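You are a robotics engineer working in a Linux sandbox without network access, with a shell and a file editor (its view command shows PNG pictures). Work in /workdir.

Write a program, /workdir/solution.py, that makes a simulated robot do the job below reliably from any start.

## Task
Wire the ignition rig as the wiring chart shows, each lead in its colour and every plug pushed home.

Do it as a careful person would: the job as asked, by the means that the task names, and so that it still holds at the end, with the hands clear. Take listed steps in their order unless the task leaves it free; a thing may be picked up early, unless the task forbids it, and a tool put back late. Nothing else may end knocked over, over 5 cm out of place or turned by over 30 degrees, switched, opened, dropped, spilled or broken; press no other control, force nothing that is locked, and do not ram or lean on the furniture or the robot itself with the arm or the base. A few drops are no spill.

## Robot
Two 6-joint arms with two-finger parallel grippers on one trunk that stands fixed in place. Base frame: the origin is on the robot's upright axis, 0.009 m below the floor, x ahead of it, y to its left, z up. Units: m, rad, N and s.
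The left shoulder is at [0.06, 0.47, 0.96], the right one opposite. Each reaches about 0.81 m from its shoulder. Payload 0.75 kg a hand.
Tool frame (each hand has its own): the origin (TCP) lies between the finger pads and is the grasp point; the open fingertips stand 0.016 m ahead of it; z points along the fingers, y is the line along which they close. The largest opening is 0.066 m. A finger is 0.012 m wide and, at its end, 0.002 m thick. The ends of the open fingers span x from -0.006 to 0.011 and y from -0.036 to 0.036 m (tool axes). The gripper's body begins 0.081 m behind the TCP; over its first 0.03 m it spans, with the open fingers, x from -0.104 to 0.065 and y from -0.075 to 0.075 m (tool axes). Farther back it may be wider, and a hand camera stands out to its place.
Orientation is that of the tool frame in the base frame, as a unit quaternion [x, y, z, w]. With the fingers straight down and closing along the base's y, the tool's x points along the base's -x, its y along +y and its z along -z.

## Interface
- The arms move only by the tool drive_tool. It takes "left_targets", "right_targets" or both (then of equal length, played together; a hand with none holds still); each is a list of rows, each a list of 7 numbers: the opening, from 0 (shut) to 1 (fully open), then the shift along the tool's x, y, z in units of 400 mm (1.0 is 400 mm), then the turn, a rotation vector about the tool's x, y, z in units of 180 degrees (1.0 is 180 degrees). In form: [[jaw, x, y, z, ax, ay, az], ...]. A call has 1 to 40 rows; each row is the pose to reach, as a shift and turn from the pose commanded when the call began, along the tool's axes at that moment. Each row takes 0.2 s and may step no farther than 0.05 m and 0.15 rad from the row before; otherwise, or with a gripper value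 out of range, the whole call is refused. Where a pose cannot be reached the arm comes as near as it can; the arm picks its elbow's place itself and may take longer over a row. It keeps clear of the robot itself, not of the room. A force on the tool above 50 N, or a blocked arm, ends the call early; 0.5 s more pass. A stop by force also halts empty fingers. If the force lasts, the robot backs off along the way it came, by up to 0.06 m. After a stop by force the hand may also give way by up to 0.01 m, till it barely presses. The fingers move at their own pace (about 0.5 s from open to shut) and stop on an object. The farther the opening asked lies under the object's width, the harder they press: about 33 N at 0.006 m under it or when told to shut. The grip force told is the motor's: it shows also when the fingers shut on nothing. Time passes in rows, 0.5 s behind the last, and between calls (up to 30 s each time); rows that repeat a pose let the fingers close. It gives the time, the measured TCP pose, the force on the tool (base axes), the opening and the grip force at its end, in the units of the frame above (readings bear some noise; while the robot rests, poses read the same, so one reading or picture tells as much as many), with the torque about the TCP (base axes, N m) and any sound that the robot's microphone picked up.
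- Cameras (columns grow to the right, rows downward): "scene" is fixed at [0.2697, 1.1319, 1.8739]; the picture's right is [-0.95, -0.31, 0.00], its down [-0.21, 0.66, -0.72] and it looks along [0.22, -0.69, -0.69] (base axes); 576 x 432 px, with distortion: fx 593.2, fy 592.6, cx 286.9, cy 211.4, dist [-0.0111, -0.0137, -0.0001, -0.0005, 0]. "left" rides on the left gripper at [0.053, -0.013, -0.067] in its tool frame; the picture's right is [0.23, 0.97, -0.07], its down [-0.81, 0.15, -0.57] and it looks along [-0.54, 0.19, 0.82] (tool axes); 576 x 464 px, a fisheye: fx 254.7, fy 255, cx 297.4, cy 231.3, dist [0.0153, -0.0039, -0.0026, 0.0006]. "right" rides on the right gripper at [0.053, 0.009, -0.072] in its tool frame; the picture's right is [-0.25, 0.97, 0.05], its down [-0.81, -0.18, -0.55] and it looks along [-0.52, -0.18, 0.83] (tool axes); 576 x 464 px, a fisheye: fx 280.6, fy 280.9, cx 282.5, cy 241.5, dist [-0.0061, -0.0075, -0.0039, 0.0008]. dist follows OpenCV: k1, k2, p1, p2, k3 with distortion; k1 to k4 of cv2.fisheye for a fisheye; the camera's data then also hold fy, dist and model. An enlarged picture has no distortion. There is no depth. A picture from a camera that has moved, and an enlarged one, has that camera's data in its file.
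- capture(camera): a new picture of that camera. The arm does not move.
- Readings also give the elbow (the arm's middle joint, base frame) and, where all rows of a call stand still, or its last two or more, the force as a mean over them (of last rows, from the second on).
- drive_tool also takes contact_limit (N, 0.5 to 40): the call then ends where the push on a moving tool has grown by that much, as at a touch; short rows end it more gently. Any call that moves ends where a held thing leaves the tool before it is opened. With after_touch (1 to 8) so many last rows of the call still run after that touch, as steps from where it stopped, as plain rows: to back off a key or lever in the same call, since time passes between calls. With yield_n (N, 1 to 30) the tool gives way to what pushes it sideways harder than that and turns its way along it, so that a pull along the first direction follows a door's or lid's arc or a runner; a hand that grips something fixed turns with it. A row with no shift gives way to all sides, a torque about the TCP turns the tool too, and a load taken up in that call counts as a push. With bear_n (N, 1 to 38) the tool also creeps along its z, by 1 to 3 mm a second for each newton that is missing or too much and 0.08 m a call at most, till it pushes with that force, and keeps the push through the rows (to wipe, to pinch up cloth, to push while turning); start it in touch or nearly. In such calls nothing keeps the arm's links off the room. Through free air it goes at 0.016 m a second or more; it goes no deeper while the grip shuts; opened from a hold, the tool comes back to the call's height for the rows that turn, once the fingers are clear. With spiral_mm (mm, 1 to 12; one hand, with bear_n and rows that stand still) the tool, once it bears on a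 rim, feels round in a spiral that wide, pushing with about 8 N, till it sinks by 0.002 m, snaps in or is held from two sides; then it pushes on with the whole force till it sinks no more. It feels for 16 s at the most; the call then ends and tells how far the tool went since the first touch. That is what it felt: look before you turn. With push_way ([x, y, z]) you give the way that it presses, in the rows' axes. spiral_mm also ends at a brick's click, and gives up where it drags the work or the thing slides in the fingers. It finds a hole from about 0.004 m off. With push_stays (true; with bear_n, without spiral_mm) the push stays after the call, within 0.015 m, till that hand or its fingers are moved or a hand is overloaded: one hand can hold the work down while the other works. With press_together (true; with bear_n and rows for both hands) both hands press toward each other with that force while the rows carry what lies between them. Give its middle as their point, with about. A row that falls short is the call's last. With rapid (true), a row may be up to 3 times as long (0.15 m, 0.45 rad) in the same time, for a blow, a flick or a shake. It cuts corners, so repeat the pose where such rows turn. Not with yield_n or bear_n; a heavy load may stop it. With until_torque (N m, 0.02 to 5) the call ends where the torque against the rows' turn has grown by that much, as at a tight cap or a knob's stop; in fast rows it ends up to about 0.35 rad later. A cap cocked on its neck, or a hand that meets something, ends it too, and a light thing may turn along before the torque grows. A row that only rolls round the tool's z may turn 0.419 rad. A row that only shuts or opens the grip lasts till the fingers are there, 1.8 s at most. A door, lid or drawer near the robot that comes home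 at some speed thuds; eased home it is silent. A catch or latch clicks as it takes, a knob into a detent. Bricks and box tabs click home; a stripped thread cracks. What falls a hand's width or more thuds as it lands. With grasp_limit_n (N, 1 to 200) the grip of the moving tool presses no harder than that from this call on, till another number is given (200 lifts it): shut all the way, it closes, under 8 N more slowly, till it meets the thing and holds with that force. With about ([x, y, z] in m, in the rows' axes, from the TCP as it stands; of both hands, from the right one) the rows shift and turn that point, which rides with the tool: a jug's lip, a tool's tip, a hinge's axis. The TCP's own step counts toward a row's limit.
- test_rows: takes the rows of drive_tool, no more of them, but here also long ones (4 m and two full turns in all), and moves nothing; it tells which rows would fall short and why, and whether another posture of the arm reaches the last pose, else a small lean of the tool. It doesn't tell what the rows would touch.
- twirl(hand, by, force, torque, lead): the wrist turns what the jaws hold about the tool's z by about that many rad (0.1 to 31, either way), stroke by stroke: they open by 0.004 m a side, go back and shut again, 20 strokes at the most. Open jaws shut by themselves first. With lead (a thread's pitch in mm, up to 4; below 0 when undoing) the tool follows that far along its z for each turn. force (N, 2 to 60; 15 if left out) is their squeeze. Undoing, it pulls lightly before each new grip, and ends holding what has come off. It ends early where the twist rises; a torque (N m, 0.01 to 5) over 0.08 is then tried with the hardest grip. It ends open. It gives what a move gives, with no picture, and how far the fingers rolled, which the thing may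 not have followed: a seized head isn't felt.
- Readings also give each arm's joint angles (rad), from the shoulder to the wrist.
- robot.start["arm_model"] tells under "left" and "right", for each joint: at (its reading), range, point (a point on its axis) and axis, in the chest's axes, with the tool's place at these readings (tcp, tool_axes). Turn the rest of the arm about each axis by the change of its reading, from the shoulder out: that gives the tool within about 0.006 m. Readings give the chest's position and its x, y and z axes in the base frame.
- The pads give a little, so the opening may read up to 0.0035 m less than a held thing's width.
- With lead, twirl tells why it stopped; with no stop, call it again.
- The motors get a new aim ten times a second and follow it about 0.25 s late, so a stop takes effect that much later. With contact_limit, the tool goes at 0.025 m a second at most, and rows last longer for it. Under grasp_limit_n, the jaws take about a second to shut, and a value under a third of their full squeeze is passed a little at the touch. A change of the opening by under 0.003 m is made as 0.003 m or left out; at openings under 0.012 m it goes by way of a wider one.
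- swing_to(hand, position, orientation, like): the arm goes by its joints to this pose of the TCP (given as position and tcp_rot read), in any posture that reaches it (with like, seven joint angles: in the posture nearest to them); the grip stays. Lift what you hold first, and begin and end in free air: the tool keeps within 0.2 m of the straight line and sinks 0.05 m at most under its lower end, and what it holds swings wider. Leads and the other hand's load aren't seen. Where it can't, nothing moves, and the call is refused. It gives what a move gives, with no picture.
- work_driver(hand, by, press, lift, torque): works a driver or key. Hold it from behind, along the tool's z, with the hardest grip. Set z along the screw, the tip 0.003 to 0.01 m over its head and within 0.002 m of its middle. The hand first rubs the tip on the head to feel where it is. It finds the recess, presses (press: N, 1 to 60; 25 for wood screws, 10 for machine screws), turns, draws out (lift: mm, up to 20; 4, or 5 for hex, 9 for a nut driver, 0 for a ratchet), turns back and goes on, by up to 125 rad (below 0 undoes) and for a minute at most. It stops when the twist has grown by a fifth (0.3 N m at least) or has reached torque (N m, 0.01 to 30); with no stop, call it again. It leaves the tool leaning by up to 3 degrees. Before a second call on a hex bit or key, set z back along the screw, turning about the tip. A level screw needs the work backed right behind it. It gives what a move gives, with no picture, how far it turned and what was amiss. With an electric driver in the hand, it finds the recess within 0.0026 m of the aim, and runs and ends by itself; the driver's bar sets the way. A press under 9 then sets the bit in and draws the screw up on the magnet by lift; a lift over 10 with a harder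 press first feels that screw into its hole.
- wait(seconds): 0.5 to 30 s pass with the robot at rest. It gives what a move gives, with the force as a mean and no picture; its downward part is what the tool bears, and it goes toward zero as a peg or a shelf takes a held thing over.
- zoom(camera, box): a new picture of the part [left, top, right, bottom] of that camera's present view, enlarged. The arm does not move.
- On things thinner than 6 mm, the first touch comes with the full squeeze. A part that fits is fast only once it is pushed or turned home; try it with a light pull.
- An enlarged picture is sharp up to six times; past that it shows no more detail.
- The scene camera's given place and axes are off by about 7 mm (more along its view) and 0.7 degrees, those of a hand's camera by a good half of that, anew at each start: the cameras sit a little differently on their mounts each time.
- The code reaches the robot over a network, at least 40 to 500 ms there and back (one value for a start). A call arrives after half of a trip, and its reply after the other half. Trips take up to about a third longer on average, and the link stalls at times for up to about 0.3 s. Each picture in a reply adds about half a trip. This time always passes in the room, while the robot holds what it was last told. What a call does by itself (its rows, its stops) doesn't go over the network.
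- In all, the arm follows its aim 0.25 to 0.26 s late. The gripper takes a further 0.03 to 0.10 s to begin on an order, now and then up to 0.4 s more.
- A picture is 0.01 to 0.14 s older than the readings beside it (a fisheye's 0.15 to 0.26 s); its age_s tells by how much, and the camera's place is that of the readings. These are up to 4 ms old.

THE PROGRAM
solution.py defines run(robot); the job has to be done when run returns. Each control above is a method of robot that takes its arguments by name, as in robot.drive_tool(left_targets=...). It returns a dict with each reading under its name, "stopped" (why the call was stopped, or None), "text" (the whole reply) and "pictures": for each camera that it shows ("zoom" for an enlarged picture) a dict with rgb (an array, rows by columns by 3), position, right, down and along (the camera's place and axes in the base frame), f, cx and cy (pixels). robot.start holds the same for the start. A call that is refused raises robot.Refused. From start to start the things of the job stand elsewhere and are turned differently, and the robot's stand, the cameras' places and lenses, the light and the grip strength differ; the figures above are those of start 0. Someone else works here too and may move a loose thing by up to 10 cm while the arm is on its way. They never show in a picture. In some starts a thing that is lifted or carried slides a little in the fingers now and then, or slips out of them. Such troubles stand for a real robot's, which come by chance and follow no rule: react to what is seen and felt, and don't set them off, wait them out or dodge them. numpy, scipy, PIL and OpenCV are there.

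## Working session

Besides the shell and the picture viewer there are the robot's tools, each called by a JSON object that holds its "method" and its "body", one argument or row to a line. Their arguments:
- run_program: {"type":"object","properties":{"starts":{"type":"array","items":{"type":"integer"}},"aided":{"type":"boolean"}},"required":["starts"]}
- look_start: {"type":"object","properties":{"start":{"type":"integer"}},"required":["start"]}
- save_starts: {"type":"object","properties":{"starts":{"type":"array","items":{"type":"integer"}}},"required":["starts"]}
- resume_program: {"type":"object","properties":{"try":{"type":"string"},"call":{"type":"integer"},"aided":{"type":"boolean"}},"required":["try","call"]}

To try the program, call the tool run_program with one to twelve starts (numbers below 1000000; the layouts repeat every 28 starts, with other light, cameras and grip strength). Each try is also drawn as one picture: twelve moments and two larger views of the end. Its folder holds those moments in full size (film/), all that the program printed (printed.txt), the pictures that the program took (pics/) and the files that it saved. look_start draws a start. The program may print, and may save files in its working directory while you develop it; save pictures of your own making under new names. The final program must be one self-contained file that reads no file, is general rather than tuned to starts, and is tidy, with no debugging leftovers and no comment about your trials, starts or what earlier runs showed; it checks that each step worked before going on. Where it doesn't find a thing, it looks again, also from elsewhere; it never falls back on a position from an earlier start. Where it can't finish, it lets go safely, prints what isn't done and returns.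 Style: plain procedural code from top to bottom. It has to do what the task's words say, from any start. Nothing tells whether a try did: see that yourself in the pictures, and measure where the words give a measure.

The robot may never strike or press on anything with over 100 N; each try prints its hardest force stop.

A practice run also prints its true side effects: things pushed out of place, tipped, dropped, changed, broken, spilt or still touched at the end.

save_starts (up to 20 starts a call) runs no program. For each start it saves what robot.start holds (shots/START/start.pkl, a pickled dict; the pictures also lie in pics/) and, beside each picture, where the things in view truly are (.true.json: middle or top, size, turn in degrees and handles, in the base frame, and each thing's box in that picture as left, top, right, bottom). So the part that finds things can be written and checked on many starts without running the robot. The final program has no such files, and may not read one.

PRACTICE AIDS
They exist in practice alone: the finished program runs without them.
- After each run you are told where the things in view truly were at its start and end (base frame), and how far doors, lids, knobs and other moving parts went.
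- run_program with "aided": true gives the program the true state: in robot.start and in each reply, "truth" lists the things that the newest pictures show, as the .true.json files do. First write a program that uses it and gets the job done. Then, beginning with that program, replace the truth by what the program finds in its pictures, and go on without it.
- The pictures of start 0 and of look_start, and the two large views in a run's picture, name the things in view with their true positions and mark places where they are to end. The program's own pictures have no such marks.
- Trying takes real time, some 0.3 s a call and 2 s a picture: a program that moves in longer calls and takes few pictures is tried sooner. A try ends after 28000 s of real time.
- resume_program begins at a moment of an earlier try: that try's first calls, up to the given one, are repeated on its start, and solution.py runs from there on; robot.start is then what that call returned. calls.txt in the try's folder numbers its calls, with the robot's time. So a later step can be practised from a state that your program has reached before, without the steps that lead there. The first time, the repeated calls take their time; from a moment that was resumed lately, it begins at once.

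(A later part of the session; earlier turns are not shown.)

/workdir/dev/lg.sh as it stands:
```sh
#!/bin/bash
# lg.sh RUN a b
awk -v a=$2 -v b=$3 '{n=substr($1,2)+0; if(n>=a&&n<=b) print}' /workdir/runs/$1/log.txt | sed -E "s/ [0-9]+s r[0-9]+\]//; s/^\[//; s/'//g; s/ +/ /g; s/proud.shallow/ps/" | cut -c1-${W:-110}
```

```bash
cd /workdir; cat src/80_plugging.py; sed -n 340,460p src/70_handling.py
```

```text
# ---------------------------------------------------------------- plugging in

STIFFNESS = np.array([100, 240, 235, 50, 100, 20])  # of the joints, N m / rad
ROOM_TO_PLUG = np.array([0.008, 0.002, -0.001, 0.002, 0.008])  # that the hand needs at each stage


def over_socket(hand, socket, turn, height):
    """The tool pose that has the held plug's tip upright at a height over a socket's mouth."""
    mouth = pose(seat_of(socket)[:3, :3], on_rig(SOCKETS[socket]) + UP * height)
    return tool_round(mouth, arms[hand]["holds"]["pose"], turn)


def ways_in(hand, socket):
    """For each turn about a socket the postures before it, over it, at home and drawn back, and their merit."""
    over = over_socket(hand, socket, TURNS, 0.008)
    home = over_socket(hand, socket, TURNS, -measure(plug_for(socket), "pin"))
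    poses = np.stack([shifted(backed(over, 0.04), UP * 0.02), over, home, backed(home, 0.03), backed(home, 0.07)], axis=1)
    q, merit = merits(hand, poses, ROOM_TO_PLUG)
    onward = unit(on_rig(SOCKETS[lead_of(socket)[1]]) - on_rig(SOCKETS[socket]))
    merit += 100 * np.minimum(unwound(hand, q[:, 2], onward) - 0.025, 0)
    merit += 80 * np.minimum(past_palm(hand, q[:, 2:], arch(socket)).min(axis=1) - 0.02, 0)
    from_leads = room_from_leads(hand, q[:, 1:]).min(axis=1)
    return q, merit + 60 * np.minimum(from_leads, 0.025) + 250 * np.minimum(from_leads, 0)


def with_twist(merit):
    """A turn is worth less where those next to it are worse, since the plug is twisted as it goes in."""
    beside = [np.maximum(np.minimum(np.roll(merit, k, axis=-1), np.roll(merit, -k, axis=-1)), merit - 3) for k in (1, 2)]
    return np.minimum.reduce([merit, beside[0], 0.75 * merit + 0.25 * beside[1]])


def sits_well(hand):
    """Whether a hand holds the plug that is its part, and in a way that will do for it."""
    part, holds = job["parts"][hand], arms[hand]["holds"]
    proud, shallow = hold_of(hand)
    if holds["kind"] != part["kind"] or not part["socket"]:
        return holds["kind"] == part["kind"] and holds["by_pin"]
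    angle = np.arctan2(holds["pose"][0, 2], holds["pose"][2, 2])
    return (0.012 < proud < 0.026 and shallow < 0.008 and 0.65 < angle < (1.08 if part["kind"] == "long" else 1.37)
            and with_twist(ways_in(hand, part["socket"])[1]).max() > part["merit"] - 2 - job["setbacks"])


def good_turns(hand, socket):
    """The best few turns of a hand about its socket, with their postures and merits."""
    q, merit = ways_in(hand, socket)
    merit = with_twist(merit)
    good = [k for k in np.argsort(-merit)[:8] if merit[k] >= merit.max() - 0.6 * (1 + job["setbacks"])]
    return TURNS[good], q[good], merit[good]


def bring_one(hand, socket):
    """Bring a hand before its socket; gives its turn about that."""
    turns, q, merit = good_turns(hand, socket)
    merit += 200 * np.minimum(room_for_both({hand: q[:, 0]}) - 0.008, 0)
    return turns[travel_to_best({hand: q[:, 0]}, merit, "reach the " + socket, 0.6)]


def bring_both(hand, socket):
    """Bring a hand before its socket, and the other to wait where the lead is slack, untwisted and before the first."""
    other, partner = OTHER[hand], lead_of(socket)[1]
    turns, q, merit = good_turns(hand, socket)
    mouth, reach = on_rig(SOCKETS[socket]), 0.62 * LEADS[job["colour"]][0] * size()
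    pin_side = np.sign(arms[other]["holds"]["pose"][0, 2])
    waiting = np.array([pose(about(2, turn + aside) @ about(0, roll) @ about(1, lean) @ axes(-UP, [pin_side, 0, 0]),
                             mouth + UP * 0.04 + reach * (heading(turn) * np.cos(rise) + UP * np.sin(rise)))
                        for turn in TURNS[::2] for rise in (0.1, 0.4, 0.7) for aside in (-1, 0, 1)
                        for roll in (-0.8, 0, 0.8) for lean in (0.4, 0.8)])
    other_q, other_merit = merits(other, waiting[:, None], 0.015)
    if job["parts"][other]["socket"]:
        other_merit -= 10 * length((waiting[:, :3, 3] - on_rig(SOCKETS[partner])) * [1, 1, 0])
    waiting, other_q, other_merit = (values[np.isfinite(other_merit)] for values in (waiting, other_q, other_merit))
    total = merit[:, None] + 0.5 * other_merit
    for stages, row in zip(q, total):
        room = room_for_both({hand: stages[::2], other: other_q}, [other]).min(axis=1)
        lead = sail(lead_from(lead_ends({hand: stages[2], other: other_q})))
        ahead = unit(waiting[:, :2, 3] - mouth[:2]) @ unit(tool_pose(hand, stages[2])[:2, 2])
        row += np.where(room > 0.008, 100 * np.minimum(room, 0.035), -np.inf) + 3 * np.minimum(ahead, 0.2)
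        row += 50 * np.minimum(past_palm(hand, stages[2:], lead).min(axis=1), 0.025)
        row += 50 * np.minimum(past_palm(other, other_q, lead)[:, 0], 0.025)
        row -= 0.7 * twist_cost(twisted(job["twist"], {}, {hand: stages[2], other: other_q[:, 0]}))
    own, others = np.indices(total.shape).reshape(2, -1)
    choice = travel_to_best({hand: q[own, 0], other: other_q[others, 0]}, 3 * total.ravel(), "bring a lead to the rig", 0.7)
    return turns[own[choice]]


def mouth_by_sight(hand, socket, otherwise):
    """Where a socket's mouth is by the hand's own readings, as its camera sees the rig now."""
    mouth = on_rig(SOCKETS[socket])
    view = look(hand, mouth, 0.7)
    assumed = view["pose"]
    marks = locate(view)
    return placed(assumed @ np.linalg.inv(view["pose"]), mouth) if socket in marks or len(marks) > 2 else otherwise


def steer(hand, socket, turn, mouth, height, pace=0.3):
    move_to(hand, shifted(over_socket(hand, socket, turn, height), mouth - on_rig(SOCKETS[socket])), pace=pace)
    return held_pose(hand)[:3, 3] - mouth


def bear(hand, socket, turn, mouth, force, twists=0):
    """Press the held plug straight down (or pull it up) with about this force, twisting it to and fro.

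    Gives where its tip then is from the mouth.
    """
    arm = arms[hand]
    tip = held_pose(hand)[:3, 3]
    turns = turn + 0.1 * np.sin(np.arange(8 * twists + 1) * np.pi / 4)
    T = shifted(over_socket(hand, socket, turns, tip[2] - mouth[2]), mouth - on_rig(SOCKETS[socket]))
    q, way = joints_for(hand, T[0]), joints_for(hand, shifted(T, -UP * 0.002 * np.sign(force)))
    load = np.concatenate([-UP, np.cross(tip - tool_pose(hand)[:3, 3], -UP)]) * force
    arm["going"] = np.clip((way[0] - q) / 0.0008, -1, 1)
    sag, friction = sag_and_friction(hand, q)
    way += sag + arm["trim"][0] + friction * arm["going"] + joint_effects(hand, q).T @ load / STIFFNESS
    send({hand: [arm["command"] + (way[0] - arm["command"]) * share for share in (0.35, 0.7)] + [*way, way[-1]]})
    return held_pose(hand)[:3, 3] - mouth


def circle_on(hand, socket, turn, mouth):
    """Lead the pin's tip round in small circles, so that it slips off the rim into the hole."""
    t = np.linspace(0, 1, 25)[1:]
    circles = heading(4 * np.pi * t) * 0.0018 * np.sin(np.pi * t)[:, None] ** 0.5
    T = shifted(over_socket(hand, socket, turn, -0.0045), mouth - on_rig(SOCKETS[socket]) + circles)
    send({hand: led(hand, joints_for(hand, T))})


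def find_hole(hand, socket, turn):
    """Set the pin's tip into the socket's mouth; gives where the mouth is by the hand's readings."""
    seen = on_rig(SOCKETS[socket])
    sight = (over_socket(hand, socket, turn, 0) @ mount_of(hand))[:3, 3] - seen
    for farther in (0, 0, 0.002, -0.002, 0.004, -0.004):  # the camera tells the distance least well
        steer(hand, socket, turn, seen, np.clip(0.028 - sight[2], 0.008, 0.025))
        check_hold(hand)
        seen = mouth_by_sight(hand, socket, seen)
        mouth = seen - unit(sight * [1, 1, 0]) * farther * (1 + job["setbacks"] % 2 / 2)
        for height in (0.006, 0.0035, 0.003, 0.0025, 0.002, 0.0017, 0.0014, 0.0012, 0.001):
            if length(steer(hand, socket, turn, mouth, height)[:2]) < 0.0007 and height < 0.004:
                break
        tip = steer(hand, socket, turn, mouth, -0.003)
        if tip[2] > -0.0018:
            tip = bear(hand, socket, turn, mouth, 1.5)
        if tip[2] > -0.0018:
            circle_on(hand, socket, turn, mouth)
            tip = bear(hand, socket, turn, mouth, 2)
        if tip[2] < -0.0018 and length(tip[:2]) < 0.003:
            return mouth + tip * [1, 1, 0]
    steer(hand, socket, turn, seen, 0.02)
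    raise Trouble("the hole of the %s was not found" % socket)


def grip_anew(hand, socket, turn, mouth):
    """Take a fresh hold of a plug that stands in its socket."""
    holds = arms[hand]["holds"]
    height = bear(hand, socket, turn, mouth, 0)[2]
    set_jaw(hand, arms[hand]["opening"] + 0.009)
    holds["pose"] = plug_in_hand(holds["kind"], np.arccos(holds["pose"][2, 2]))
    for _ in range(2):
        steer(hand, socket, turn, mouth, height)
    close_on(hand, holds["kind"], held_pose(hand))


def push_home(hand, socket, turn, mouth):
    """Push and twist a plug in until it is heard to snap home."""
    pin = measure(plug_for(socket), "pin")
    force, depth, snaps = 7, 0, job["heard"].count("snap")
    for _ in range(24):
        bear(hand, socket, turn, mouth, force, 2 * (depth > 0.006 and force < 21))
        if job["heard"].count("snap") == snaps:
            check_hold(hand)
        before, depth = depth, mouth[2] - held_pose(hand)[2, 3]
        if job["heard"].count("snap") > snaps:
            return depth > pin - 0.006
        if depth > 0.006:
            mouth = mouth + (held_pose(hand)[:3, 3] - mouth) * [0.7, 0.7, 0]
            if placed(np.linalg.inv(arms[hand]["holds"]["pose"]), [0.011, 0, 0.016])[2] > -pin - 0.0005:
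                grip_anew(hand, socket, turn, mouth)
        if depth - before < 0.0012 or force < 11:
            if force > 30:
                break
            force += 2 if force < 21 else 4
    return False


def as_it_stands(hand, socket):
    """The hand's turn about a socket in which its plug stands, and where the mouth is by its readings."""
    T = held_pose(hand)
    R = seat_of(socket)[:3, :3].T @ T[:3, :3]
    return np.arctan2(R[1, 0], R[0, 0]), np.append(T[:2, 3], on_rig(SOCKETS[socket])[2])


def draw_out(hand, socket):
    """Pull the held plug straight out of a socket."""
    (turn, mouth), heard = as_it_stands(hand, socket), job["heard"]
    for force in (4, 7, 9, 11, 11, 13, 13, 15, 15, 18, 18, 21, 24, 27, 30):
        if bear(hand, socket, turn, mouth, -force, 1)[2] > -0.003:
            steer(hand, socket, turn, mouth, 0.02)
            job["heard"] = heard
            return
    bear(hand, socket, turn, mouth, 0)
    raise Trouble("the plug sticks in the " + socket)


def take_seated(hand, socket):
    """Take hold of a plug that stands in a socket."""
    kind = plug_for(socket)
    held = plug_in_hand(kind, job["parts"][hand]["angle"])
    set_jaw(hand, width_at(kind, False) + 0.007)
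    job["plugged"].remove(socket)
    arms[hand]["holds"] = dict(kind=kind, pose=held)
    q, merit = ways_in(hand, socket)
    arms[hand]["holds"] = None
    job["plugged"].append(socket)
    choice = best_of(with_twist(merit), "reach the " + socket)
    take(hand, dict(kind=kind, pose=seat_of(socket)), held, q[choice, 4], at_rest, 0.007)
    job["plugged"].remove(socket)
    job["loose"].discard(socket)


def seat(hand, socket, turn, mouth):
    """Push the plug home that has its pin in a socket, and leave it there."""
    home = push_home(hand, socket, turn, mouth)
    bear(hand, socket, turn, held_pose(hand)[:3, 3], 0)
    if not home:
        raise Trouble("the plug does not go home in the " + socket)
    job["plugged"].append(socket)
    if holders() == [hand]:
        job["leads"] = np.vstack([job["leads"], arch(socket)])
    let_go(hand, 0.009)
    retire(hand)


def plug_in(hand, socket, turn):
    seat(hand, socket, turn, find_hole(hand, socket, turn))


    hold_up(holder, spots, liking)
    plug = see_hanging(hand)
    tail, way = tail_of(part["kind"], plug["pose"])
    leads = [lead_from(lead_ends({}) + [(tail, unit(way * [bulge, bulge, 1]))]) for bulge in (1, 1.8)]
    q, merit = grasps(plug["pose"], np.vstack(leads), arms[holder]["q"])
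    take(hand, plug, held, q[best_of(merit + from_other_arm(hand, q), "take the hanging plug"), 0], at_rest, 0.024)
    job["hung"] = {hand: arms[hand]["q"] for hand in HANDS}


def let_go(hand, wider):
    """Open the hand a little and draw it back."""
    arms[hand]["holds"] = None
    set_jaw(hand, arms[hand]["opening"] + wider)
    draw_back(hand)


def go_while_free(hand, by):
    """Shift the tool by this much, or as far as there is room."""
    q = joints_for(hand, shifted(tool_pose(hand), np.linspace(0, 1, 15)[:, None] * by))
    room = room_for_both({hand: q})
    free = np.cumprod((ease_of(hand, q) > -0.05) & (room > min(room[0], 0.005) - 0.003)).sum()
    if free > 1:
        try:
            follow([{hand: q[free - 1]}], 0.4)
        except Caught as trouble:
            note(trouble)


def draw_back(hand):
    go_while_free(hand, -0.07 * tool_pose(hand)[:3, 2])


def let_hang():
    """Go back to where the hanging plug was taken, and let it hang again."""
    travel(job["hung"], 0.7)
    let_go(min(HANDS, key=lambda hand: tool_pose(hand)[2, 3]), 0.04)


def lay_down(hand, stretched=True):
    """Lay the held lead out on the bench beside the rig; if it is plugged in, put it down as near as it allows."""
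    nearer = np.clip(length((on_rig([-0.04, 0.31 * SIDE[hand], 0]) - arms[hand]["shoulder"])[:2]) - 0.52, 0, 0.1)
    holds, far_end = arms[hand]["holds"], on_rig([-0.04 - 0.7 * nearer, (0.31 + 0.7 * nearer) * SIDE[hand], 0.1])
    places = [(x, y, z) for x in (-0.24, -0.16) for y in (0.1, 0.25, 0.4) for z in (0.04, 0.1, 0.2)]
    if stretched and len(lead_ends({})) == 1:
        hold_up(hand, [far_end + UP * z - heading(job["rig"][3]) * by for by in (0, 0.04, 0.08) for z in (0, 0.08)],
                lambda q: -14 * tool_pose(hand, q)[:, 2, 3])
        places = [(x, 0.4 + nearer, z) for x in (-0.24, -0.2) for z in (0.03, 0.045, 0.06)]
    T = pose(axes(-UP, heading(TURNS[::3])), on_rig(np.array(places) * [1, SIDE[hand], 1])[:, None]).reshape(-1, 4, 4)
    q, merit = merits(hand, T[:, None], 0.005)
    tail, way = tail_of(holds["kind"], T @ holds["pose"])
    merit += T[:, :3, 3] @ [-10, 20 * SIDE[hand], -80] + 2 * dot(way, unit(far_end - tail))
    travel_to_best({hand: q[:, 0]}, np.where(room_for_both({hand: q[:, 0]}) > 0.003, merit, -np.inf), "put a plug down", 0.5)
    if is_wrong_end(holds["kind"]):
        job["tried"].append(tool_pose(hand)[:3, 3])
    let_go(hand, 0.02)


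def meeting_places(kind, fixed):
    """Poses of a plug at which the hands might meet, with the lead's other end fixed or free."""
    poses = []
    for turn in TURNS[::3]:
        for lean in (0.6, 1.0, 1.4, 1.8):
            way = heading(turn) * np.sin(lean) - UP * np.cos(lean)
            if fixed:
                reach = 0.62 * LEADS[job["colour"]][0] * size()
                tails = [fixed[0][0] + reach * (heading(turn + aside) * np.cos(rise) + UP * np.sin(rise))
                         for rise in (lean / 2, lean / 2 + 0.35) for aside in (-0.7, 0, 0.7)]
            else:
                tails = [[on_rig([-0.28, 0, 0])[0] + x, 0, bench() + z] + way * [0.05, 0, 0]
                         for x in (-0.02, 0.03) for z in (0.33, 0.39, 0.45)]
            poses += [pose(axes(way, UP), tail + way * measure(kind, "length")) for tail in tails]
    return poses


def hand_over(hand):
    """Give this hand the plug that the other holds: the pin if that holds the body, else the body."""
    giver = OTHER[hand]
    kind, given = arms[giver]["holds"]["kind"], arms[giver]["holds"]["pose"]
    by_pin = not arms[giver]["holds"]["by_pin"]
    held = by_the_pin(kind) if by_pin else plug_in_hand(kind, job["parts"][hand]["angle"])
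    job["hangs off"] = np.zeros(3)
    set_jaw(hand, width_at(kind, by_pin) + 0.011)
    fingers = 2 * len(FINGER)
    own, others = hand_balls(hand), hand_balls(giver)
    round_plug = placed(tool_round(given, held, TURNS), own[:, :3])
    close = apart(round_plug[:, :fingers], own[:fingers, 3], others[:, :3], others[:, 3])
    wide = apart(round_plug[:, fingers:], own[fingers:, 3], others[:, :3], others[:, 3])
    spacing = np.where((close > -0.001) & (wide > 0.025), 400 * np.minimum(close, 0.004) + 30 * np.minimum(wide, 0.05), -np.inf)
    spacing = np.array([np.roll(spacing, k) for k in range(len(TURNS))])
    fixed = lead_ends({})[1:]
    options = []
    for T in [held_pose(giver)] + meeting_places(kind, fixed):
        ends = [tail_of(kind, T)] + fixed
        q, merit = grasps_in_air(hand, T, held, lead_from(ends))
        if fixed and not by_pin:
            merit -= 0.5 * length(q[:, 1] - job["parts"][hand]["posture"])
        if np.isfinite(merit).any():
            giving, other_merit = grasps_in_air(giver, T, given, lead_from(ends))
            other_merit += 200 * np.minimum(room_for_both({giver: giving[:, 1], hand: rest_posture(hand)}, [giver]) - 0.02, 0)
            total = other_merit[:, None] + merit + spacing + 60 * min(room_for_lead(ends), 0.05)
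            twist = twisted(job["twist"], {}, {giver: giving[:, 1:]})
            total -= 0.5 * twist_cost(twist)
            if not by_pin:
                total -= twist_cost(twisted(twist, {hand: q[:, 1]}, {hand: job["parts"][hand]["posture"]},
                                            {hand: dict(kind=kind, pose=held)}))
            k, j = np.unravel_index(total.argmax(), total.shape)
            options.append((total[k, j] - 5 * length(T[:3, 3] - held_pose(giver)[:3, 3]), giving[k, 1], q[j]))
    merit = [total + 200 * min(apart(*balls(hand, q[0]), *balls(giver, giving)) - 0.025, 0) for total, giving, q in options]
    _, giving, q = options[best_of(merit, "hand a plug over")]
    if room_for_both({giver: way_between(giver, arms[giver]["q"], giving, np.linspace(0, 1, 25))}).min() < 0.012:
        retire(hand)
    travel({giver: giving}, 0.7)
    check_hold(giver)
    take(hand, dict(kind=kind, pose=held_pose(giver)), held, q[0], in_other_hand, 0.011)
    let_go(giver, 0.012)
    retire(giver)
    check_hold(hand)
```

```bash
cd /workdir; sed -n 105,222p src/20_arm.py; sed -n 222,370p src/55_room.py; cat src/85_plan.py src/90_main.py
```

```text
JAW_SPAN = 0.066


def read_pose(reply, hand):
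    return pose(Rotation.from_quat(reply[hand + "_tcp_rot"]).as_matrix(), reply[hand + "_position"])


def take_readings(reply):
    """Keep a reply's readings; the joint angles are sharpened with the tool's pose."""
    weights = 1 / np.array([0.00012] * 3 + [0.0015] * 3)
    for hand in HANDS:
        q = np.array(reply[hand + "_joint angles"])[JOINTS]
        T = chain(hand, q)[2]
        J = gap(T, chain(hand, q + np.eye(6) * 1e-5)[2]).T / 1e-5 * weights[:, None]
        q += np.linalg.solve(J.T @ J + np.eye(6) / 0.0007 ** 2, J.T @ (gap(T, read_pose(reply, hand)) * weights))
        arms[hand].update(q=q, opening=reply[hand + "_opening"], force=np.array(reply[hand + "_wrist_force"]))
    job["heard"] += str(reply.get("heard", ""))
    return reply


def wait(seconds):
    return take_readings(job["robot"].wait(seconds=seconds))


def swing(hand, q):
    """Send the arm to a posture by an absolute order, so that its command is known from here on."""
    T = chain(hand, q)[2]
    take_readings(job["robot"].swing_to(
        hand=hand, position=T[:3, 3].tolist(), orientation=Rotation.from_matrix(T[:3, :3]).as_quat().tolist(),
        like=np.insert(q, 2, 0).tolist()))
    arms[hand].update(command=q, going=np.zeros(6))


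def relax(hand):
    """Command the arm to where it is."""
    swing(hand, arms[hand]["q"] + sag_and_friction(hand, arms[hand]["q"])[0])


def send(commands, **options):
    """Play lists of joint commands, for one hand or both, as rows."""
    jump = max(np.abs(postures[0] - arms[hand]["command"]).sum() for hand, postures in commands.items())
    rows = {}
    for hand, postures in commands.items():
        arm = arms[hand]
        run_up = np.linspace(arm["command"], postures[0], min(int(jump / 0.06), 6) + 2)[1:-1]
        steps = gap(chain(hand, arm["command"])[2], chain(hand, [*run_up, *postures])[2]) / ([0.4] * 3 + [np.pi] * 3)
        rows[hand + "_targets"] = [[min(arm["jaw"] / JAW_SPAN, 1.0), *step] for step in steps.tolist()]
    reply = take_readings(job["robot"].drive_tool(**rows, **options))
    lost = [hand for hand in holders() if arms[hand]["opening"] < 0.55 * arms[hand]["holds"]["opening"]]
    for hand in lost:
        arms[hand]["holds"] = None
    for hand, postures in commands.items():
        arms[hand]["command"] = np.array(postures[-1])
        if reply["stopped"] or "out of reach" in reply["text"]:
            relax(hand)
    if lost:
        raise Trouble("a plug has left the %s hand" % lost[0])
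    if reply["stopped"]:
        raise Caught("the arm was %s" % reply["stopped"])


def led(hand, way):
    """The commands under which the soft joints follow a way."""
    arm = arms[hand]
    commands = []
    for before, q in zip([arm["q"], *way], way):
        arm["going"] = np.clip(arm["going"] + (q - before) / 0.0008, -1, 1)
        sag, friction = sag_and_friction(hand, q)
        commands.append(q + sag + arm["trim"][0] + (friction + arm["trim"][1]) * arm["going"])
    return commands


def move(goals, pace=1.0, give=0.02):
    """Take one hand or both to these postures, starting and ending gently; give is how far a tool may stay behind."""
    starts = {hand: arms[hand]["q"] for hand in goals}
    count = 1
    for hand, goal in goals.items():
        T = chain(hand, way_between(hand, starts[hand], goal, np.linspace(0, 1, 21)))[2]
        steps = gap(T[:-1], T[1:]) * 20
        need = max(length(steps[:, :3]).max() / 0.022, length(steps[:, 3:]).max() / 0.075)
        count = max(count, int(np.ceil(max(need / pace, 2 * np.sqrt(need / pace)))))
        if need > 1.4 or not arms[hand]["holds"]:  # what was learnt of a lead's pull holds only close by
            arms[hand]["trim"] = np.clip(arms[hand]["trim"], -0.007, 0.007)
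    legs = int(np.ceil(count / 34))
    t = np.linspace(0, 1, int(np.ceil(count / legs)) + 1)[1:]
    for leg in range(legs):
        share = (leg + t * t * (3 - 2 * t)) / legs
        send({hand: led(hand, way_between(hand, starts[hand], goal, share)) for hand, goal in goals.items()})
    job["twist"] = twisted(job["twist"], starts, {})
    for hand, goal in goals.items():
        arm = arms[hand]
        if length(gap(tool_pose(hand), tool_pose(hand, goal))[:3]) > give:
            relax(hand)
            raise Caught("the %s arm fell short" % hand)
        short = goal - arm["q"]
        slight = np.clip(short, -0.006, 0.006)
        most = np.array([[0.035], [0.007]])
        arm["trim"] = np.clip(arm["trim"] * 0.98 + [0.7 * short - 0.45 * slight, 0.2 * slight * arm["going"]], -most, most)


def move_to(hand, T, within=None, pace=1.0):
    """Take the tool to a pose and give how far off it stays; with a tolerance, correct that unless something resists."""
    q = joints_for(hand, T)
    if ease_of(hand, q) < -0.06:
        raise Trouble("a pose is out of the %s arm's reach" % hand)
    for _ in range(5):
        move({hand: q}, pace)
        off = tool_pose(hand)[:3, 3] - T[:3, 3]
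        if within is None or length(off) < within or arms[hand]["force"] @ unit(off) > 12:
            break
    return length(off)


def set_jaw(hand, opening, **options):
    arms[hand]["jaw"] = opening
    send({hand: [arms[hand]["command"]] * 2}, **options)


    return np.minimum(room_at(points).min(axis=-1), apart(points, np.zeros(points.shape[-2]), job["leads"], 0))


def ways_along(stops, count):
    return {hand: np.vstack([way_between(hand, a[hand], b[hand], np.linspace(0, 1, count))
                             for a, b in zip(stops, stops[1:])]) for hand in stops[0]}


def route_cost(stops):
    """What a route through these postures costs, a little for its length and much for any lack of room, and if it is clear."""
    ways = ways_along(stops, 25)
    rooms = rooms_of(ways)
    least, at_ends = rooms.min(axis=1), np.minimum(rooms[:, 0], rooms[:, -1])
    cost = 500 * np.maximum(np.minimum(at_ends, 0.02) - 0.002 - least, 0).sum()
    for hand, way in ways.items():
        steps = length(np.diff(tool_pose(hand, way)[:, :3, 3], axis=0)) + 0.05 * length(np.diff(way, axis=0))
        risk = 300 * np.maximum(0.03 - room_from_leads(hand, way), 0)
        if arms[hand]["holds"]:
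            ends = lead_ends(ways)
            risk += 100 * np.maximum(0.06 / len(ends) - room_for_lead(ends), 0)
            risk += 600 * np.maximum(0.015 - past_palm(hand, way, sail(lead_from(ends))), 0)
        cost += steps @ (1 + risk[1:])
    return cost, least.min() > min(0.006, at_ends.min() - 0.002) and np.all(least > np.minimum(0.002, at_ends - 0.002))


def route_to(goals, start=None):
    """The stops of a route to these postures that keeps clear of things, or None."""
    start = start or {hand: arms[hand]["q"] for hand in goals}
    best = [start, goals]
    cost, clear = route_cost(best)
    direct = sum(length(gap(tool_pose(hand, start[hand]), tool_pose(hand, q))[:3]) + 0.05 * length(q - start[hand])
                 for hand, q in goals.items())
    if direct < 0.008:
        return []
    random = job["chance"]
    for attempt in range(600):
        if clear and cost < direct * 1.1 + 0.02 + attempt * 0.005:
            break
        stops, scatter = best[1:-1], 0.03
        if attempt % 2 == 0 or not stops:
            stops, scatter = [{hand: way_between(hand, start[hand], q, [np.clip(share + random.normal(0, 0.15), 0, 1)])[0]
                               for hand, q in goals.items()} for share in ([0.5], [0.15, 0.85])[attempt % 4 // 2]], 0.07
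        stops = [{hand: joints_for(hand, shifted(tool_pose(hand, q), random.normal(UP * (scatter - 0.03) * 1.5, scatter)))
                  for hand, q in stop.items()} for stop in stops]
        if all(ease_of(hand, q) > 0 for stop in stops for hand, q in stop.items()):
            other_cost, other_clear = route_cost([start, *stops, goals])
            if other_cost < cost:
                best, cost, clear = [start, *stops, goals], other_cost, other_clear
    return best[1:] if clear else None


def follow(route, pace):
    """Go along a route, in short legs where a lead might hang on a hand. An arm that is held back returns to the start."""
    if route is None:
        raise Trouble("no clear way was found for the arms")
    if not route:
        return
    stops, count = [{hand: arms[hand]["q"] for hand in route[0]}, *route], 60
    ways, risky, gone = ways_along(stops, count), 0, 0
    for hand, way in ways.items():
        room = room_from_leads(hand, way)
        steps = length(np.gradient(placed(tool_pose(hand, way), PALM[:, :3]), axis=0)).max(axis=1)
        risky = np.maximum(risky, steps * (room < 0.12) * (np.minimum.accumulate(room) < 0.025))
    for k, step in enumerate(risky):
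        leg, share = divmod(k, count)
        gone += step
        if share == count - 1 or (gone > 0.04 and risky[k:(leg + 1) * count].sum() > 0.01):
            gone, give = 0, 0.012 if risky[:k].any() and not set(ways) & set(holders()) else 0.02
            try:
                move({hand: way[k] for hand, way in ways.items()}, pace, give)
            except Caught:
                for stop in stops[leg::-1]:
                    move(stop, 0.4)
                raise


def travel(goals, pace=1.0):
    """Take one hand or both to these postures."""
    follow(route_to(goals), pace)


def retire(hand):
    """Take an empty hand to its rest; from among leads, first straight out by the way that frees it soonest."""
    rest = {hand: rest_posture(hand)}
    if room_from_leads(hand, arms[hand]["q"]) < 0.025:
        ways = np.array([unit(heading(turn) + UP * rise) for turn in TURNS[::3] for rise in (-0.3, 0, 0.4, 1, 3)])
        q = joints_for(hand, shifted(tool_pose(hand), ways[:, None] * np.linspace(0, 0.1, 11)[:, None]))
        room, ease = room_for_both({hand: q}), ease_of(hand, q)
        free = np.cumprod((ease >= np.minimum(ease[:, :1], -0.05)) & (room > np.minimum(room[:, :1], 0.008) - 0.002), axis=1)
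        last = free.sum(axis=1) - 1
        q = np.where(free[..., None], q, q[np.arange(len(q)), last][:, None])
        merit = 100 * np.minimum(room_from_leads(hand, q), 0.05).mean(axis=1) + 0.2 * last
        for _ in range(4):
            k = best_of(merit, "draw a hand out")
            onward = route_to(rest, {hand: q[k, -1]})
            try:
                follow(None if onward is None else [{hand: q[k, -1]}, *onward], 0.7)
                return
            except Trouble as trouble:
                print("Another way out is tried: %s." % trouble)
                merit -= 10 * np.maximum(1.2 - angle_between(ways, ways[k]), 0)
    travel(rest)


def merits(hand, poses, least):
    """Postures for choices (first axis) of several stages (second axis), and how good each choice is."""
    q = joints_for(hand, poses)
    ease = ease_of(hand, q).min(axis=1)
    merit = np.full(len(q), -np.inf)
    able = (ease > 0) & (np.ptp(q, axis=1).max(axis=1) < 1.5)
    if able.any():
        room = (room_for(hand, q[able]) - least).min(axis=1)
        merit[able] = np.where(room > 0, 3 * room / (np.abs(room) + 0.005) + np.minimum(ease[able], 0.35) * 4
                               + 40 * np.minimum(room_from_leads(hand, q[able]), 0.03).mean(axis=1)
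                               - 0.1 * length(q[able, 0] - arms[hand]["q"]), -np.inf)
    return q, merit


def from_other_arm(hand, q):
    """What it takes from the merit of some choices that they come near the other arm."""
    room = apart(*balls(hand, q), *balls(OTHER[hand], arms[OTHER[hand]]["q"])).min(axis=1)
    return np.where(room > 0.015, 60 * np.minimum(room - 0.04, 0), -np.inf)


def best_of(merit, what):
    """The best choice; after setbacks, one of the better ones."""
    if not np.isfinite(merit).any():
        raise Trouble("there is no room to " + what)
    return np.argmax(merit + job["chance"].normal(0, 0.2 * min(job["setbacks"], 3), np.shape(merit)))


def travel_to_best(postures, merit, what, pace=1.0):
    """Take one hand or both to the best of some postures, with the way there taken into account; gives which."""
    joints, choices, rest = np.hstack(list(postures.values())), [], merit.copy()
    while len(choices) < 12 and np.isfinite(rest).any():
        choices.append(rest.argmax())
        rest[length(joints - joints[choices[-1]]) < 0.7] = -np.inf
    start = {hand: arms[hand]["q"] for hand in postures}
    goals = [{hand: q[k] for hand, q in postures.items()} for k in choices]
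    merit = merit[choices] - [0.3 * min(route_cost([start, goal])[0], 25) for goal in goals]
    for _ in range(4):
        k = best_of(merit, what)
        route, merit[k] = route_to(goals[k]), -np.inf
        if route is not None:
            break
    follow(route, pace)
    return choices[k]


# ---------------------------------------------------------------- planning

GRIP_ANGLES = np.radians([43, 48, 58, 65, 72])  # between the fingers and the pin


def ways_past_others(hand, socket):
    """The posture and merit of each grip angle and turn at a socket, and what each lead yet to come takes from that."""
    kind = plug_for(socket)
    bare, losses = np.zeros((len(GRIP_ANGLES), len(TURNS))), np.zeros((len(WIRING), len(GRIP_ANGLES), len(TURNS)))
    as_it_is, postures = dict(arms[hand]), []
    for k, angle in enumerate(GRIP_ANGLES):
        arms[hand].update(jaw=0, opening=2 * measure(kind, "radius") + 0.004,
                          holds=dict(kind=kind, pose=plug_in_hand(kind, angle)))
        q, merit = ways_in(hand, socket)
        bare[k] = merit - 25 * (angle - (0.82 if kind == "long" else 1.15)) ** 2 - 9 * (kind != "long" and angle < 1)
        postures.append(q[:, 0])
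        able = np.isfinite(merit)
        middles, radii = balls(hand, q[able])
        for n, (_, *sockets) in enumerate(WIRING):
            if socket not in sockets and not is_wired(*sockets) and able.any():
                room = ((room_at(middles, sockets) - radii).min(axis=-1) - ROOM_TO_PLUG).min(axis=1)
                from_lead = apart(middles, radii, arch(sockets[0]), 0.004).min(axis=1)
                losses[n, k, able] = (np.where(room > 0, 400 * np.maximum(0.005 - room, 0), np.inf)
                                      + 100 * np.maximum(0.025 - from_lead, 0) + 250 * np.maximum(-from_lead, 0))
    arms[hand] = as_it_is
    return np.array(postures), bare, losses


def plan_wiring():
    """The order of the open leads, with the hand and the grip angle for each socket, that leaves the hands most room."""
    wired = frozenset(n for n, (_, *sockets) in enumerate(WIRING) if is_wired(*sockets))
    standing, job["plugged"] = job["plugged"], [socket for n in wired for socket in WIRING[n][1:]]
    turn_to(None, [])
    ways = {(hand, socket): ways_past_others(hand, socket) for hand in HANDS for socket in SOCKETS if socket not in job["plugged"]}
    job["plugged"] = standing
    plans = {wired: (0, [])}
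    for _ in range(len(WIRING) - len(wired)):
        longer = {}
        for done, (cost, steps) in plans.items():
            for n in set(range(len(WIRING))) - done:
                colour, *sockets = WIRING[n]
                ends = [[], []]
                for k, socket in enumerate(sockets):
                    for hand in HANDS:
                        postures, bare, losses = ways[hand, socket]
                        merit = with_twist(bare - losses[list(done)].sum(axis=0))
                        best = np.unravel_index(merit.argmax(), merit.shape)
                        ends[k].append(dict(hand=hand, socket=socket, kind=plug_for(socket), merit=merit[best],
                                            angle=GRIP_ANGLES[best[0]], posture=postures[best]))
                for second in ends[0]:
                    for first in ends[1]:
                        total = (cost + sum(np.exp(1.5 - max(end["merit"], -9) / 2) for end in (first, second))
                                 - 0.3 * (first["kind"] == "bullet") * len(done)
                                 + (first["hand"] == second["hand"]) * (0.3 if colour == "red" else 3))
                        if total < longer.get(done | {n}, [np.inf])[0]:
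                            longer[done | {n}] = (total, steps + [(colour, first, second)])
        plans = longer
    return plans.popitem()[1][1]


# ---------------------------------------------------------------- the job

# Where the left hand looks for leads, in the rig's frame; the right hand's places mirror these.
LOOKOUTS = np.array([(-0.06, 0.33, 0), (-0.24, 0.33, 0), (-0.29, 0.06, 0), (0.05, 0.33, 0), (-0.14, 0.48, 0),
                     (-0.2, 0.1, 0.06), (-0.03, 0.13, 0.08), (-0.2, -0.08, 0.06), (-0.3, 0.45, 0), (-0.1, 0.3, 0.04)])


def survey(hand, target):
    """The plugs that lie round a place; above the bench, only those of the lead in work."""
    out = (target - arms[hand]["shoulder"]) * [1, 1, 0]
    retire(OTHER[hand])
    set_jaw(hand, JAW_SPAN)
    try:
        watch(hand, target, max(0.05, length(out) - 0.52), 0.33)
    except Trouble:
        return []
    if target[2] < bench() + 0.03:
        return plugs_on_bench(look(hand, target, 0.7), target)
    view = look(hand, target, 0.55)
    return [plug for kind in PLUGS if job["colour"] in COLOURS[kind] for plug in plugs_near(view, kind, job["colour"], target)]


def find_plug():
    """Look round the rig for a plug of the lead in work that a hand can take: gives hand, plug and plugs near it."""
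    colour = job["colour"]
    hands = HANDS[::1 if SOCKETS[job["sockets"][1]][1] > 0 else -1]
    retire(hands[1])
    follow_rig(hands[0])
    for hand in hands:
        known = [grip_point(plug) for seer, plug in job["lying"] if seer == hand and plug["colour"] == colour]
        lookouts = np.roll(LOOKOUTS, -{"red": 0, "blue": 2}.get(colour, 1), axis=0)
        for target in known[:1] + list(on_rig(lookouts * [1, SIDE[hand], 1])):
            plugs = list(filter(may_lie, survey(hand, target)))
            rated = [(grasp_merits(taker, plug, plugs)[1].max() - 1.5 * (taker != hand), taker, plug)
                     for plug in plugs if plug["colour"] == colour for taker in HANDS]
            merit, taker, plug = max(rated, key=lambda item: item[0], default=(-np.inf, None, None))
            job["lying"] = ([(hand, other) for other in plugs if other is not plug and not is_wrong_end(other["kind"])]
                            + [item for item in job["lying"] if length(grip_point(item[1]) - target) > 0.2])
            if merit > -10:
                return taker, plug, plugs
    raise Trouble("no %s lead was found" % colour)


def next_step(first, second):
    """Do what comes next for a lead, by what the hands hold and what is plugged in."""
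    standing = sorted((part for part in (first, second) if part["socket"] in job["plugged"]),
                      key=lambda part: part["socket"] not in job["loose"])
    part = standing[0] if standing and not holders() else second if first in standing else first
    hand, socket = part["hand"], part["socket"]
    job["parts"] = {hand: part, OTHER[hand]: second if second["hand"] != hand else dict(second, socket=None)}
    if standing and not holders():
        take_seated(hand, socket)
        if len(standing) == 2:
            seat(hand, socket, *as_it_stands(hand, socket))
        else:
            draw_out(hand, socket)
    elif not holders():
        pick_up(*find_plug())
    elif len(holders()) == 2:
        if not sits_well(hand):
            let_hang()
            raise Trouble("a plug does not sit well in the hand")
        plug_in(hand, socket, bring_both(hand, socket))
    elif standing and holders() == [hand] and sits_well(hand):
        plug_in(hand, socket, bring_one(hand, socket))
    elif not standing and is_wrong_end(arms[holders()[0]]["holds"]["kind"]):
        lay_down(holders()[0])
    elif not standing and job["parts"][OTHER[holders()[0]]]["socket"] and sits_well(holders()[0]):
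        take_hanging(OTHER[holders()[0]])
    else:
        hand_over(OTHER[holders()[0]])


def recover():
    """After a setback: take the empty hands out of the way and see what the others hold."""
    wait(1)
    for hand in HANDS:
        if not arms[hand]["holds"] or arms[hand]["opening"] < 0.001:
            let_go(hand, 0.01)
            retire(hand)
    for hand in holders():
        check_hold(hand)
        if sunk(held_pose(hand)[None, :3, 3])[0]:
            draw_out(hand, min(job["sockets"], key=lambda socket: length(seat_of(socket)[:3, 3] - held_pose(hand)[:3, 3])))


def free_hands():
    """Put down whatever the hands hold and take them away from the rig."""
    for attempt in range(4):
        try:
            if len(holders()) == 2 and attempt < 2:
                let_hang()
            for hand in holders():
                if attempt < 3:
                    lay_down(hand, attempt < 2)
                else:
                    go_while_free(hand, UP * (bench() + 0.03 - tool_pose(hand)[2, 3]))
                    let_go(hand, 0.02)
            for hand in HANDS:
                retire(hand)
            return
        except (Trouble, job["robot"].Refused) as trouble:
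            note(trouble)


def is_wired(*sockets):
    return all(socket in job["plugged"] and socket not in job["loose"] for socket in sockets)


def turn_to(colour, sockets):
    """Make a lead the one in work; the others on the rig are things to keep clear of."""
    leads = [arch(a) for _, a, b in WIRING if {a, b} <= set(job["plugged"]) - set(sockets)]
    job.update(colour=colour, sockets=sockets, leads=np.reshape(leads, (-1, 3)), setbacks=0)


def wire(colour, first, second):
    """Try to put one lead in, with some patience for setbacks, and more once a plug of it is in."""
    turn_to(colour, [first["socket"], second["socket"]])
    recovered = 0
    for _ in range(20):
        try:
            if recovered < job["setbacks"] < 9:
                recovered = job["setbacks"]
                recover()
            if is_wired(*job["sockets"]) or job["setbacks"] > (6 if is_wired(first["socket"]) else 3):
                break
            next_step(first, second)
        except (Trouble, job["robot"].Refused) as trouble:
            note(trouble)
    free_hands()
    turn_to(None, [])
    return is_wired(first["socket"], second["socket"])


def state_of(hand, camera, socket):
    """What a camera sees at a socket: a plug that is "home", "likely" home or "loose", an "empty" hole, or nothing."""
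    kind, home = plug_for(socket), seat_of(socket)
    view = dict(look_at_plug(hand, dict(kind=kind, pose=home), 0.015)[0], pose=camera)
    T, fit = best_fit([view], kind, [shifted(home, UP * z) for z in (0, 0.004, 0.008, 0.013)],
                      spread_of(home, (0.001, 0.001, 0.005), 0.03), 0.003)
    if fit > 0.55 and T[2, 3] < home[2, 3] + 0.0015:
        return "home" if fit > 0.72 else "likely"
    if fit > 0.7:
        return "loose"
    points, tangents = ring(HOLES[kind])
    uv, normals = outline(view, on_rig(points + SOCKETS[socket]), tangents @ rig_frame()[:3, :3].T)
    if inside(view, uv).all():
        shift = np.array(cv2.minMaxLoc(outline_scores(view, uv, normals, (10, 10)))[3]) - 10
        if outline_shift(view, uv + shift, normals)[1] > 0.7:
            return "empty"
    return None


def inspect():
    """Look at the plugs from several sides until each has been seen to be home; note those that are loose or out."""
    states = {socket: [] for socket in job["plugged"]}
    for hand, bearing in (("left", -1.2), ("right", 1.2), ("left", -0.3), ("right", 0.3), ("left", -1.8), ("right", 1.8)):
        doubtful = [socket for socket, seen in states.items()
                    if "home" not in seen and max(map(seen.count, ("likely", "empty"))) < 2]
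        if not doubtful:
            break
        try:
            retire(OTHER[hand])
            set_jaw(hand, JAW_SPAN)
            watch(hand, on_rig(np.mean([SOCKETS[socket] for socket in doubtful], axis=0)), 0.27, 0.17, heading(bearing))
            view = look(hand, on_rig([-0.07, 0, 0.1]), 0.75)
            if len(locate(view)) > 4:
                for socket in doubtful:
                    states[socket].append(state_of(hand, view["pose"], socket))
        except (Trouble, job["robot"].Refused) as trouble:
            note(trouble)
    for socket, seen in states.items():
        if "home" in seen or seen.count("likely") > seen.count("loose") + seen.count("empty"):
            job["loose"].discard(socket)
        elif "loose" in seen:
            job["loose"].add(socket)
        elif "empty" in seen or len(seen) > 4:
            job["plugged"].remove(socket)
            job["loose"].discard(socket)
    free_hands()


def note(trouble):
    job["setbacks"] += 1
    print("Setback: %s." % trouble)


def run(robot):
    try:
        begin(robot)
        find_rig()
        for hand in HANDS:
            calibrate_arm(hand)
        for attempts in (3, 3, 2, 1, 1):
            if is_wired(*SOCKETS):
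                break
            job["heard"] = ""
            for step in plan_wiring():
                for _ in range(attempts):
                    if wire(*step):
                        break
                if "pop" in job["heard"]:  # a plug has come out: see which before other leads are laid over it
                    break
            inspect()
    except (Trouble, robot.Refused) as trouble:
        note(trouble)
    for colour, a, b in WIRING:
        if not is_wired(a, b):
            print("Not done: the %s lead from the %s to the %s." % (colour, a, b))
```

```bash
cd /workdir/dev; W=220 ./lg.sh 026_start190 528 562 | cut -c1-260 | head -60
```

```text
528 MARK hold_up left
530 hold left 0.84 -26.5 0.1 14.1 phi -83.6 short open 14.2 bite 6.0 ps 16.0 6.8
530 MARK lay_down left
530 MARK hold_up left
534 TEXT ["left hand out of reach, approached as far as the arm can: row 29 (row 29: the arm would meet the robots body; short by 0.005 m and 0.035 rad)"]
534 RELAX left -2.8 0.5 1.9
537 TROUBLE it found no way there; nothing moved [next_step, lay_down, travel_to_best, follow, move, send, send, relax, swing, f, call]
537 MARK recover 
542 hold left 0.89 -26.6 -0.3 14.2 phi -83.7 short open 14.0 bite 5.9 ps 16.1 7.0
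542 MARK lay_down left
542 MARK hold_up left
549 MARK find_plug 
551 RELAX left -7.1 8.1 -7.0
559 TROUBLE the left arm fell short [next_step, find_plug, follow_rig, watch, travel_to_best, follow, move]
559 MARK recover 
```

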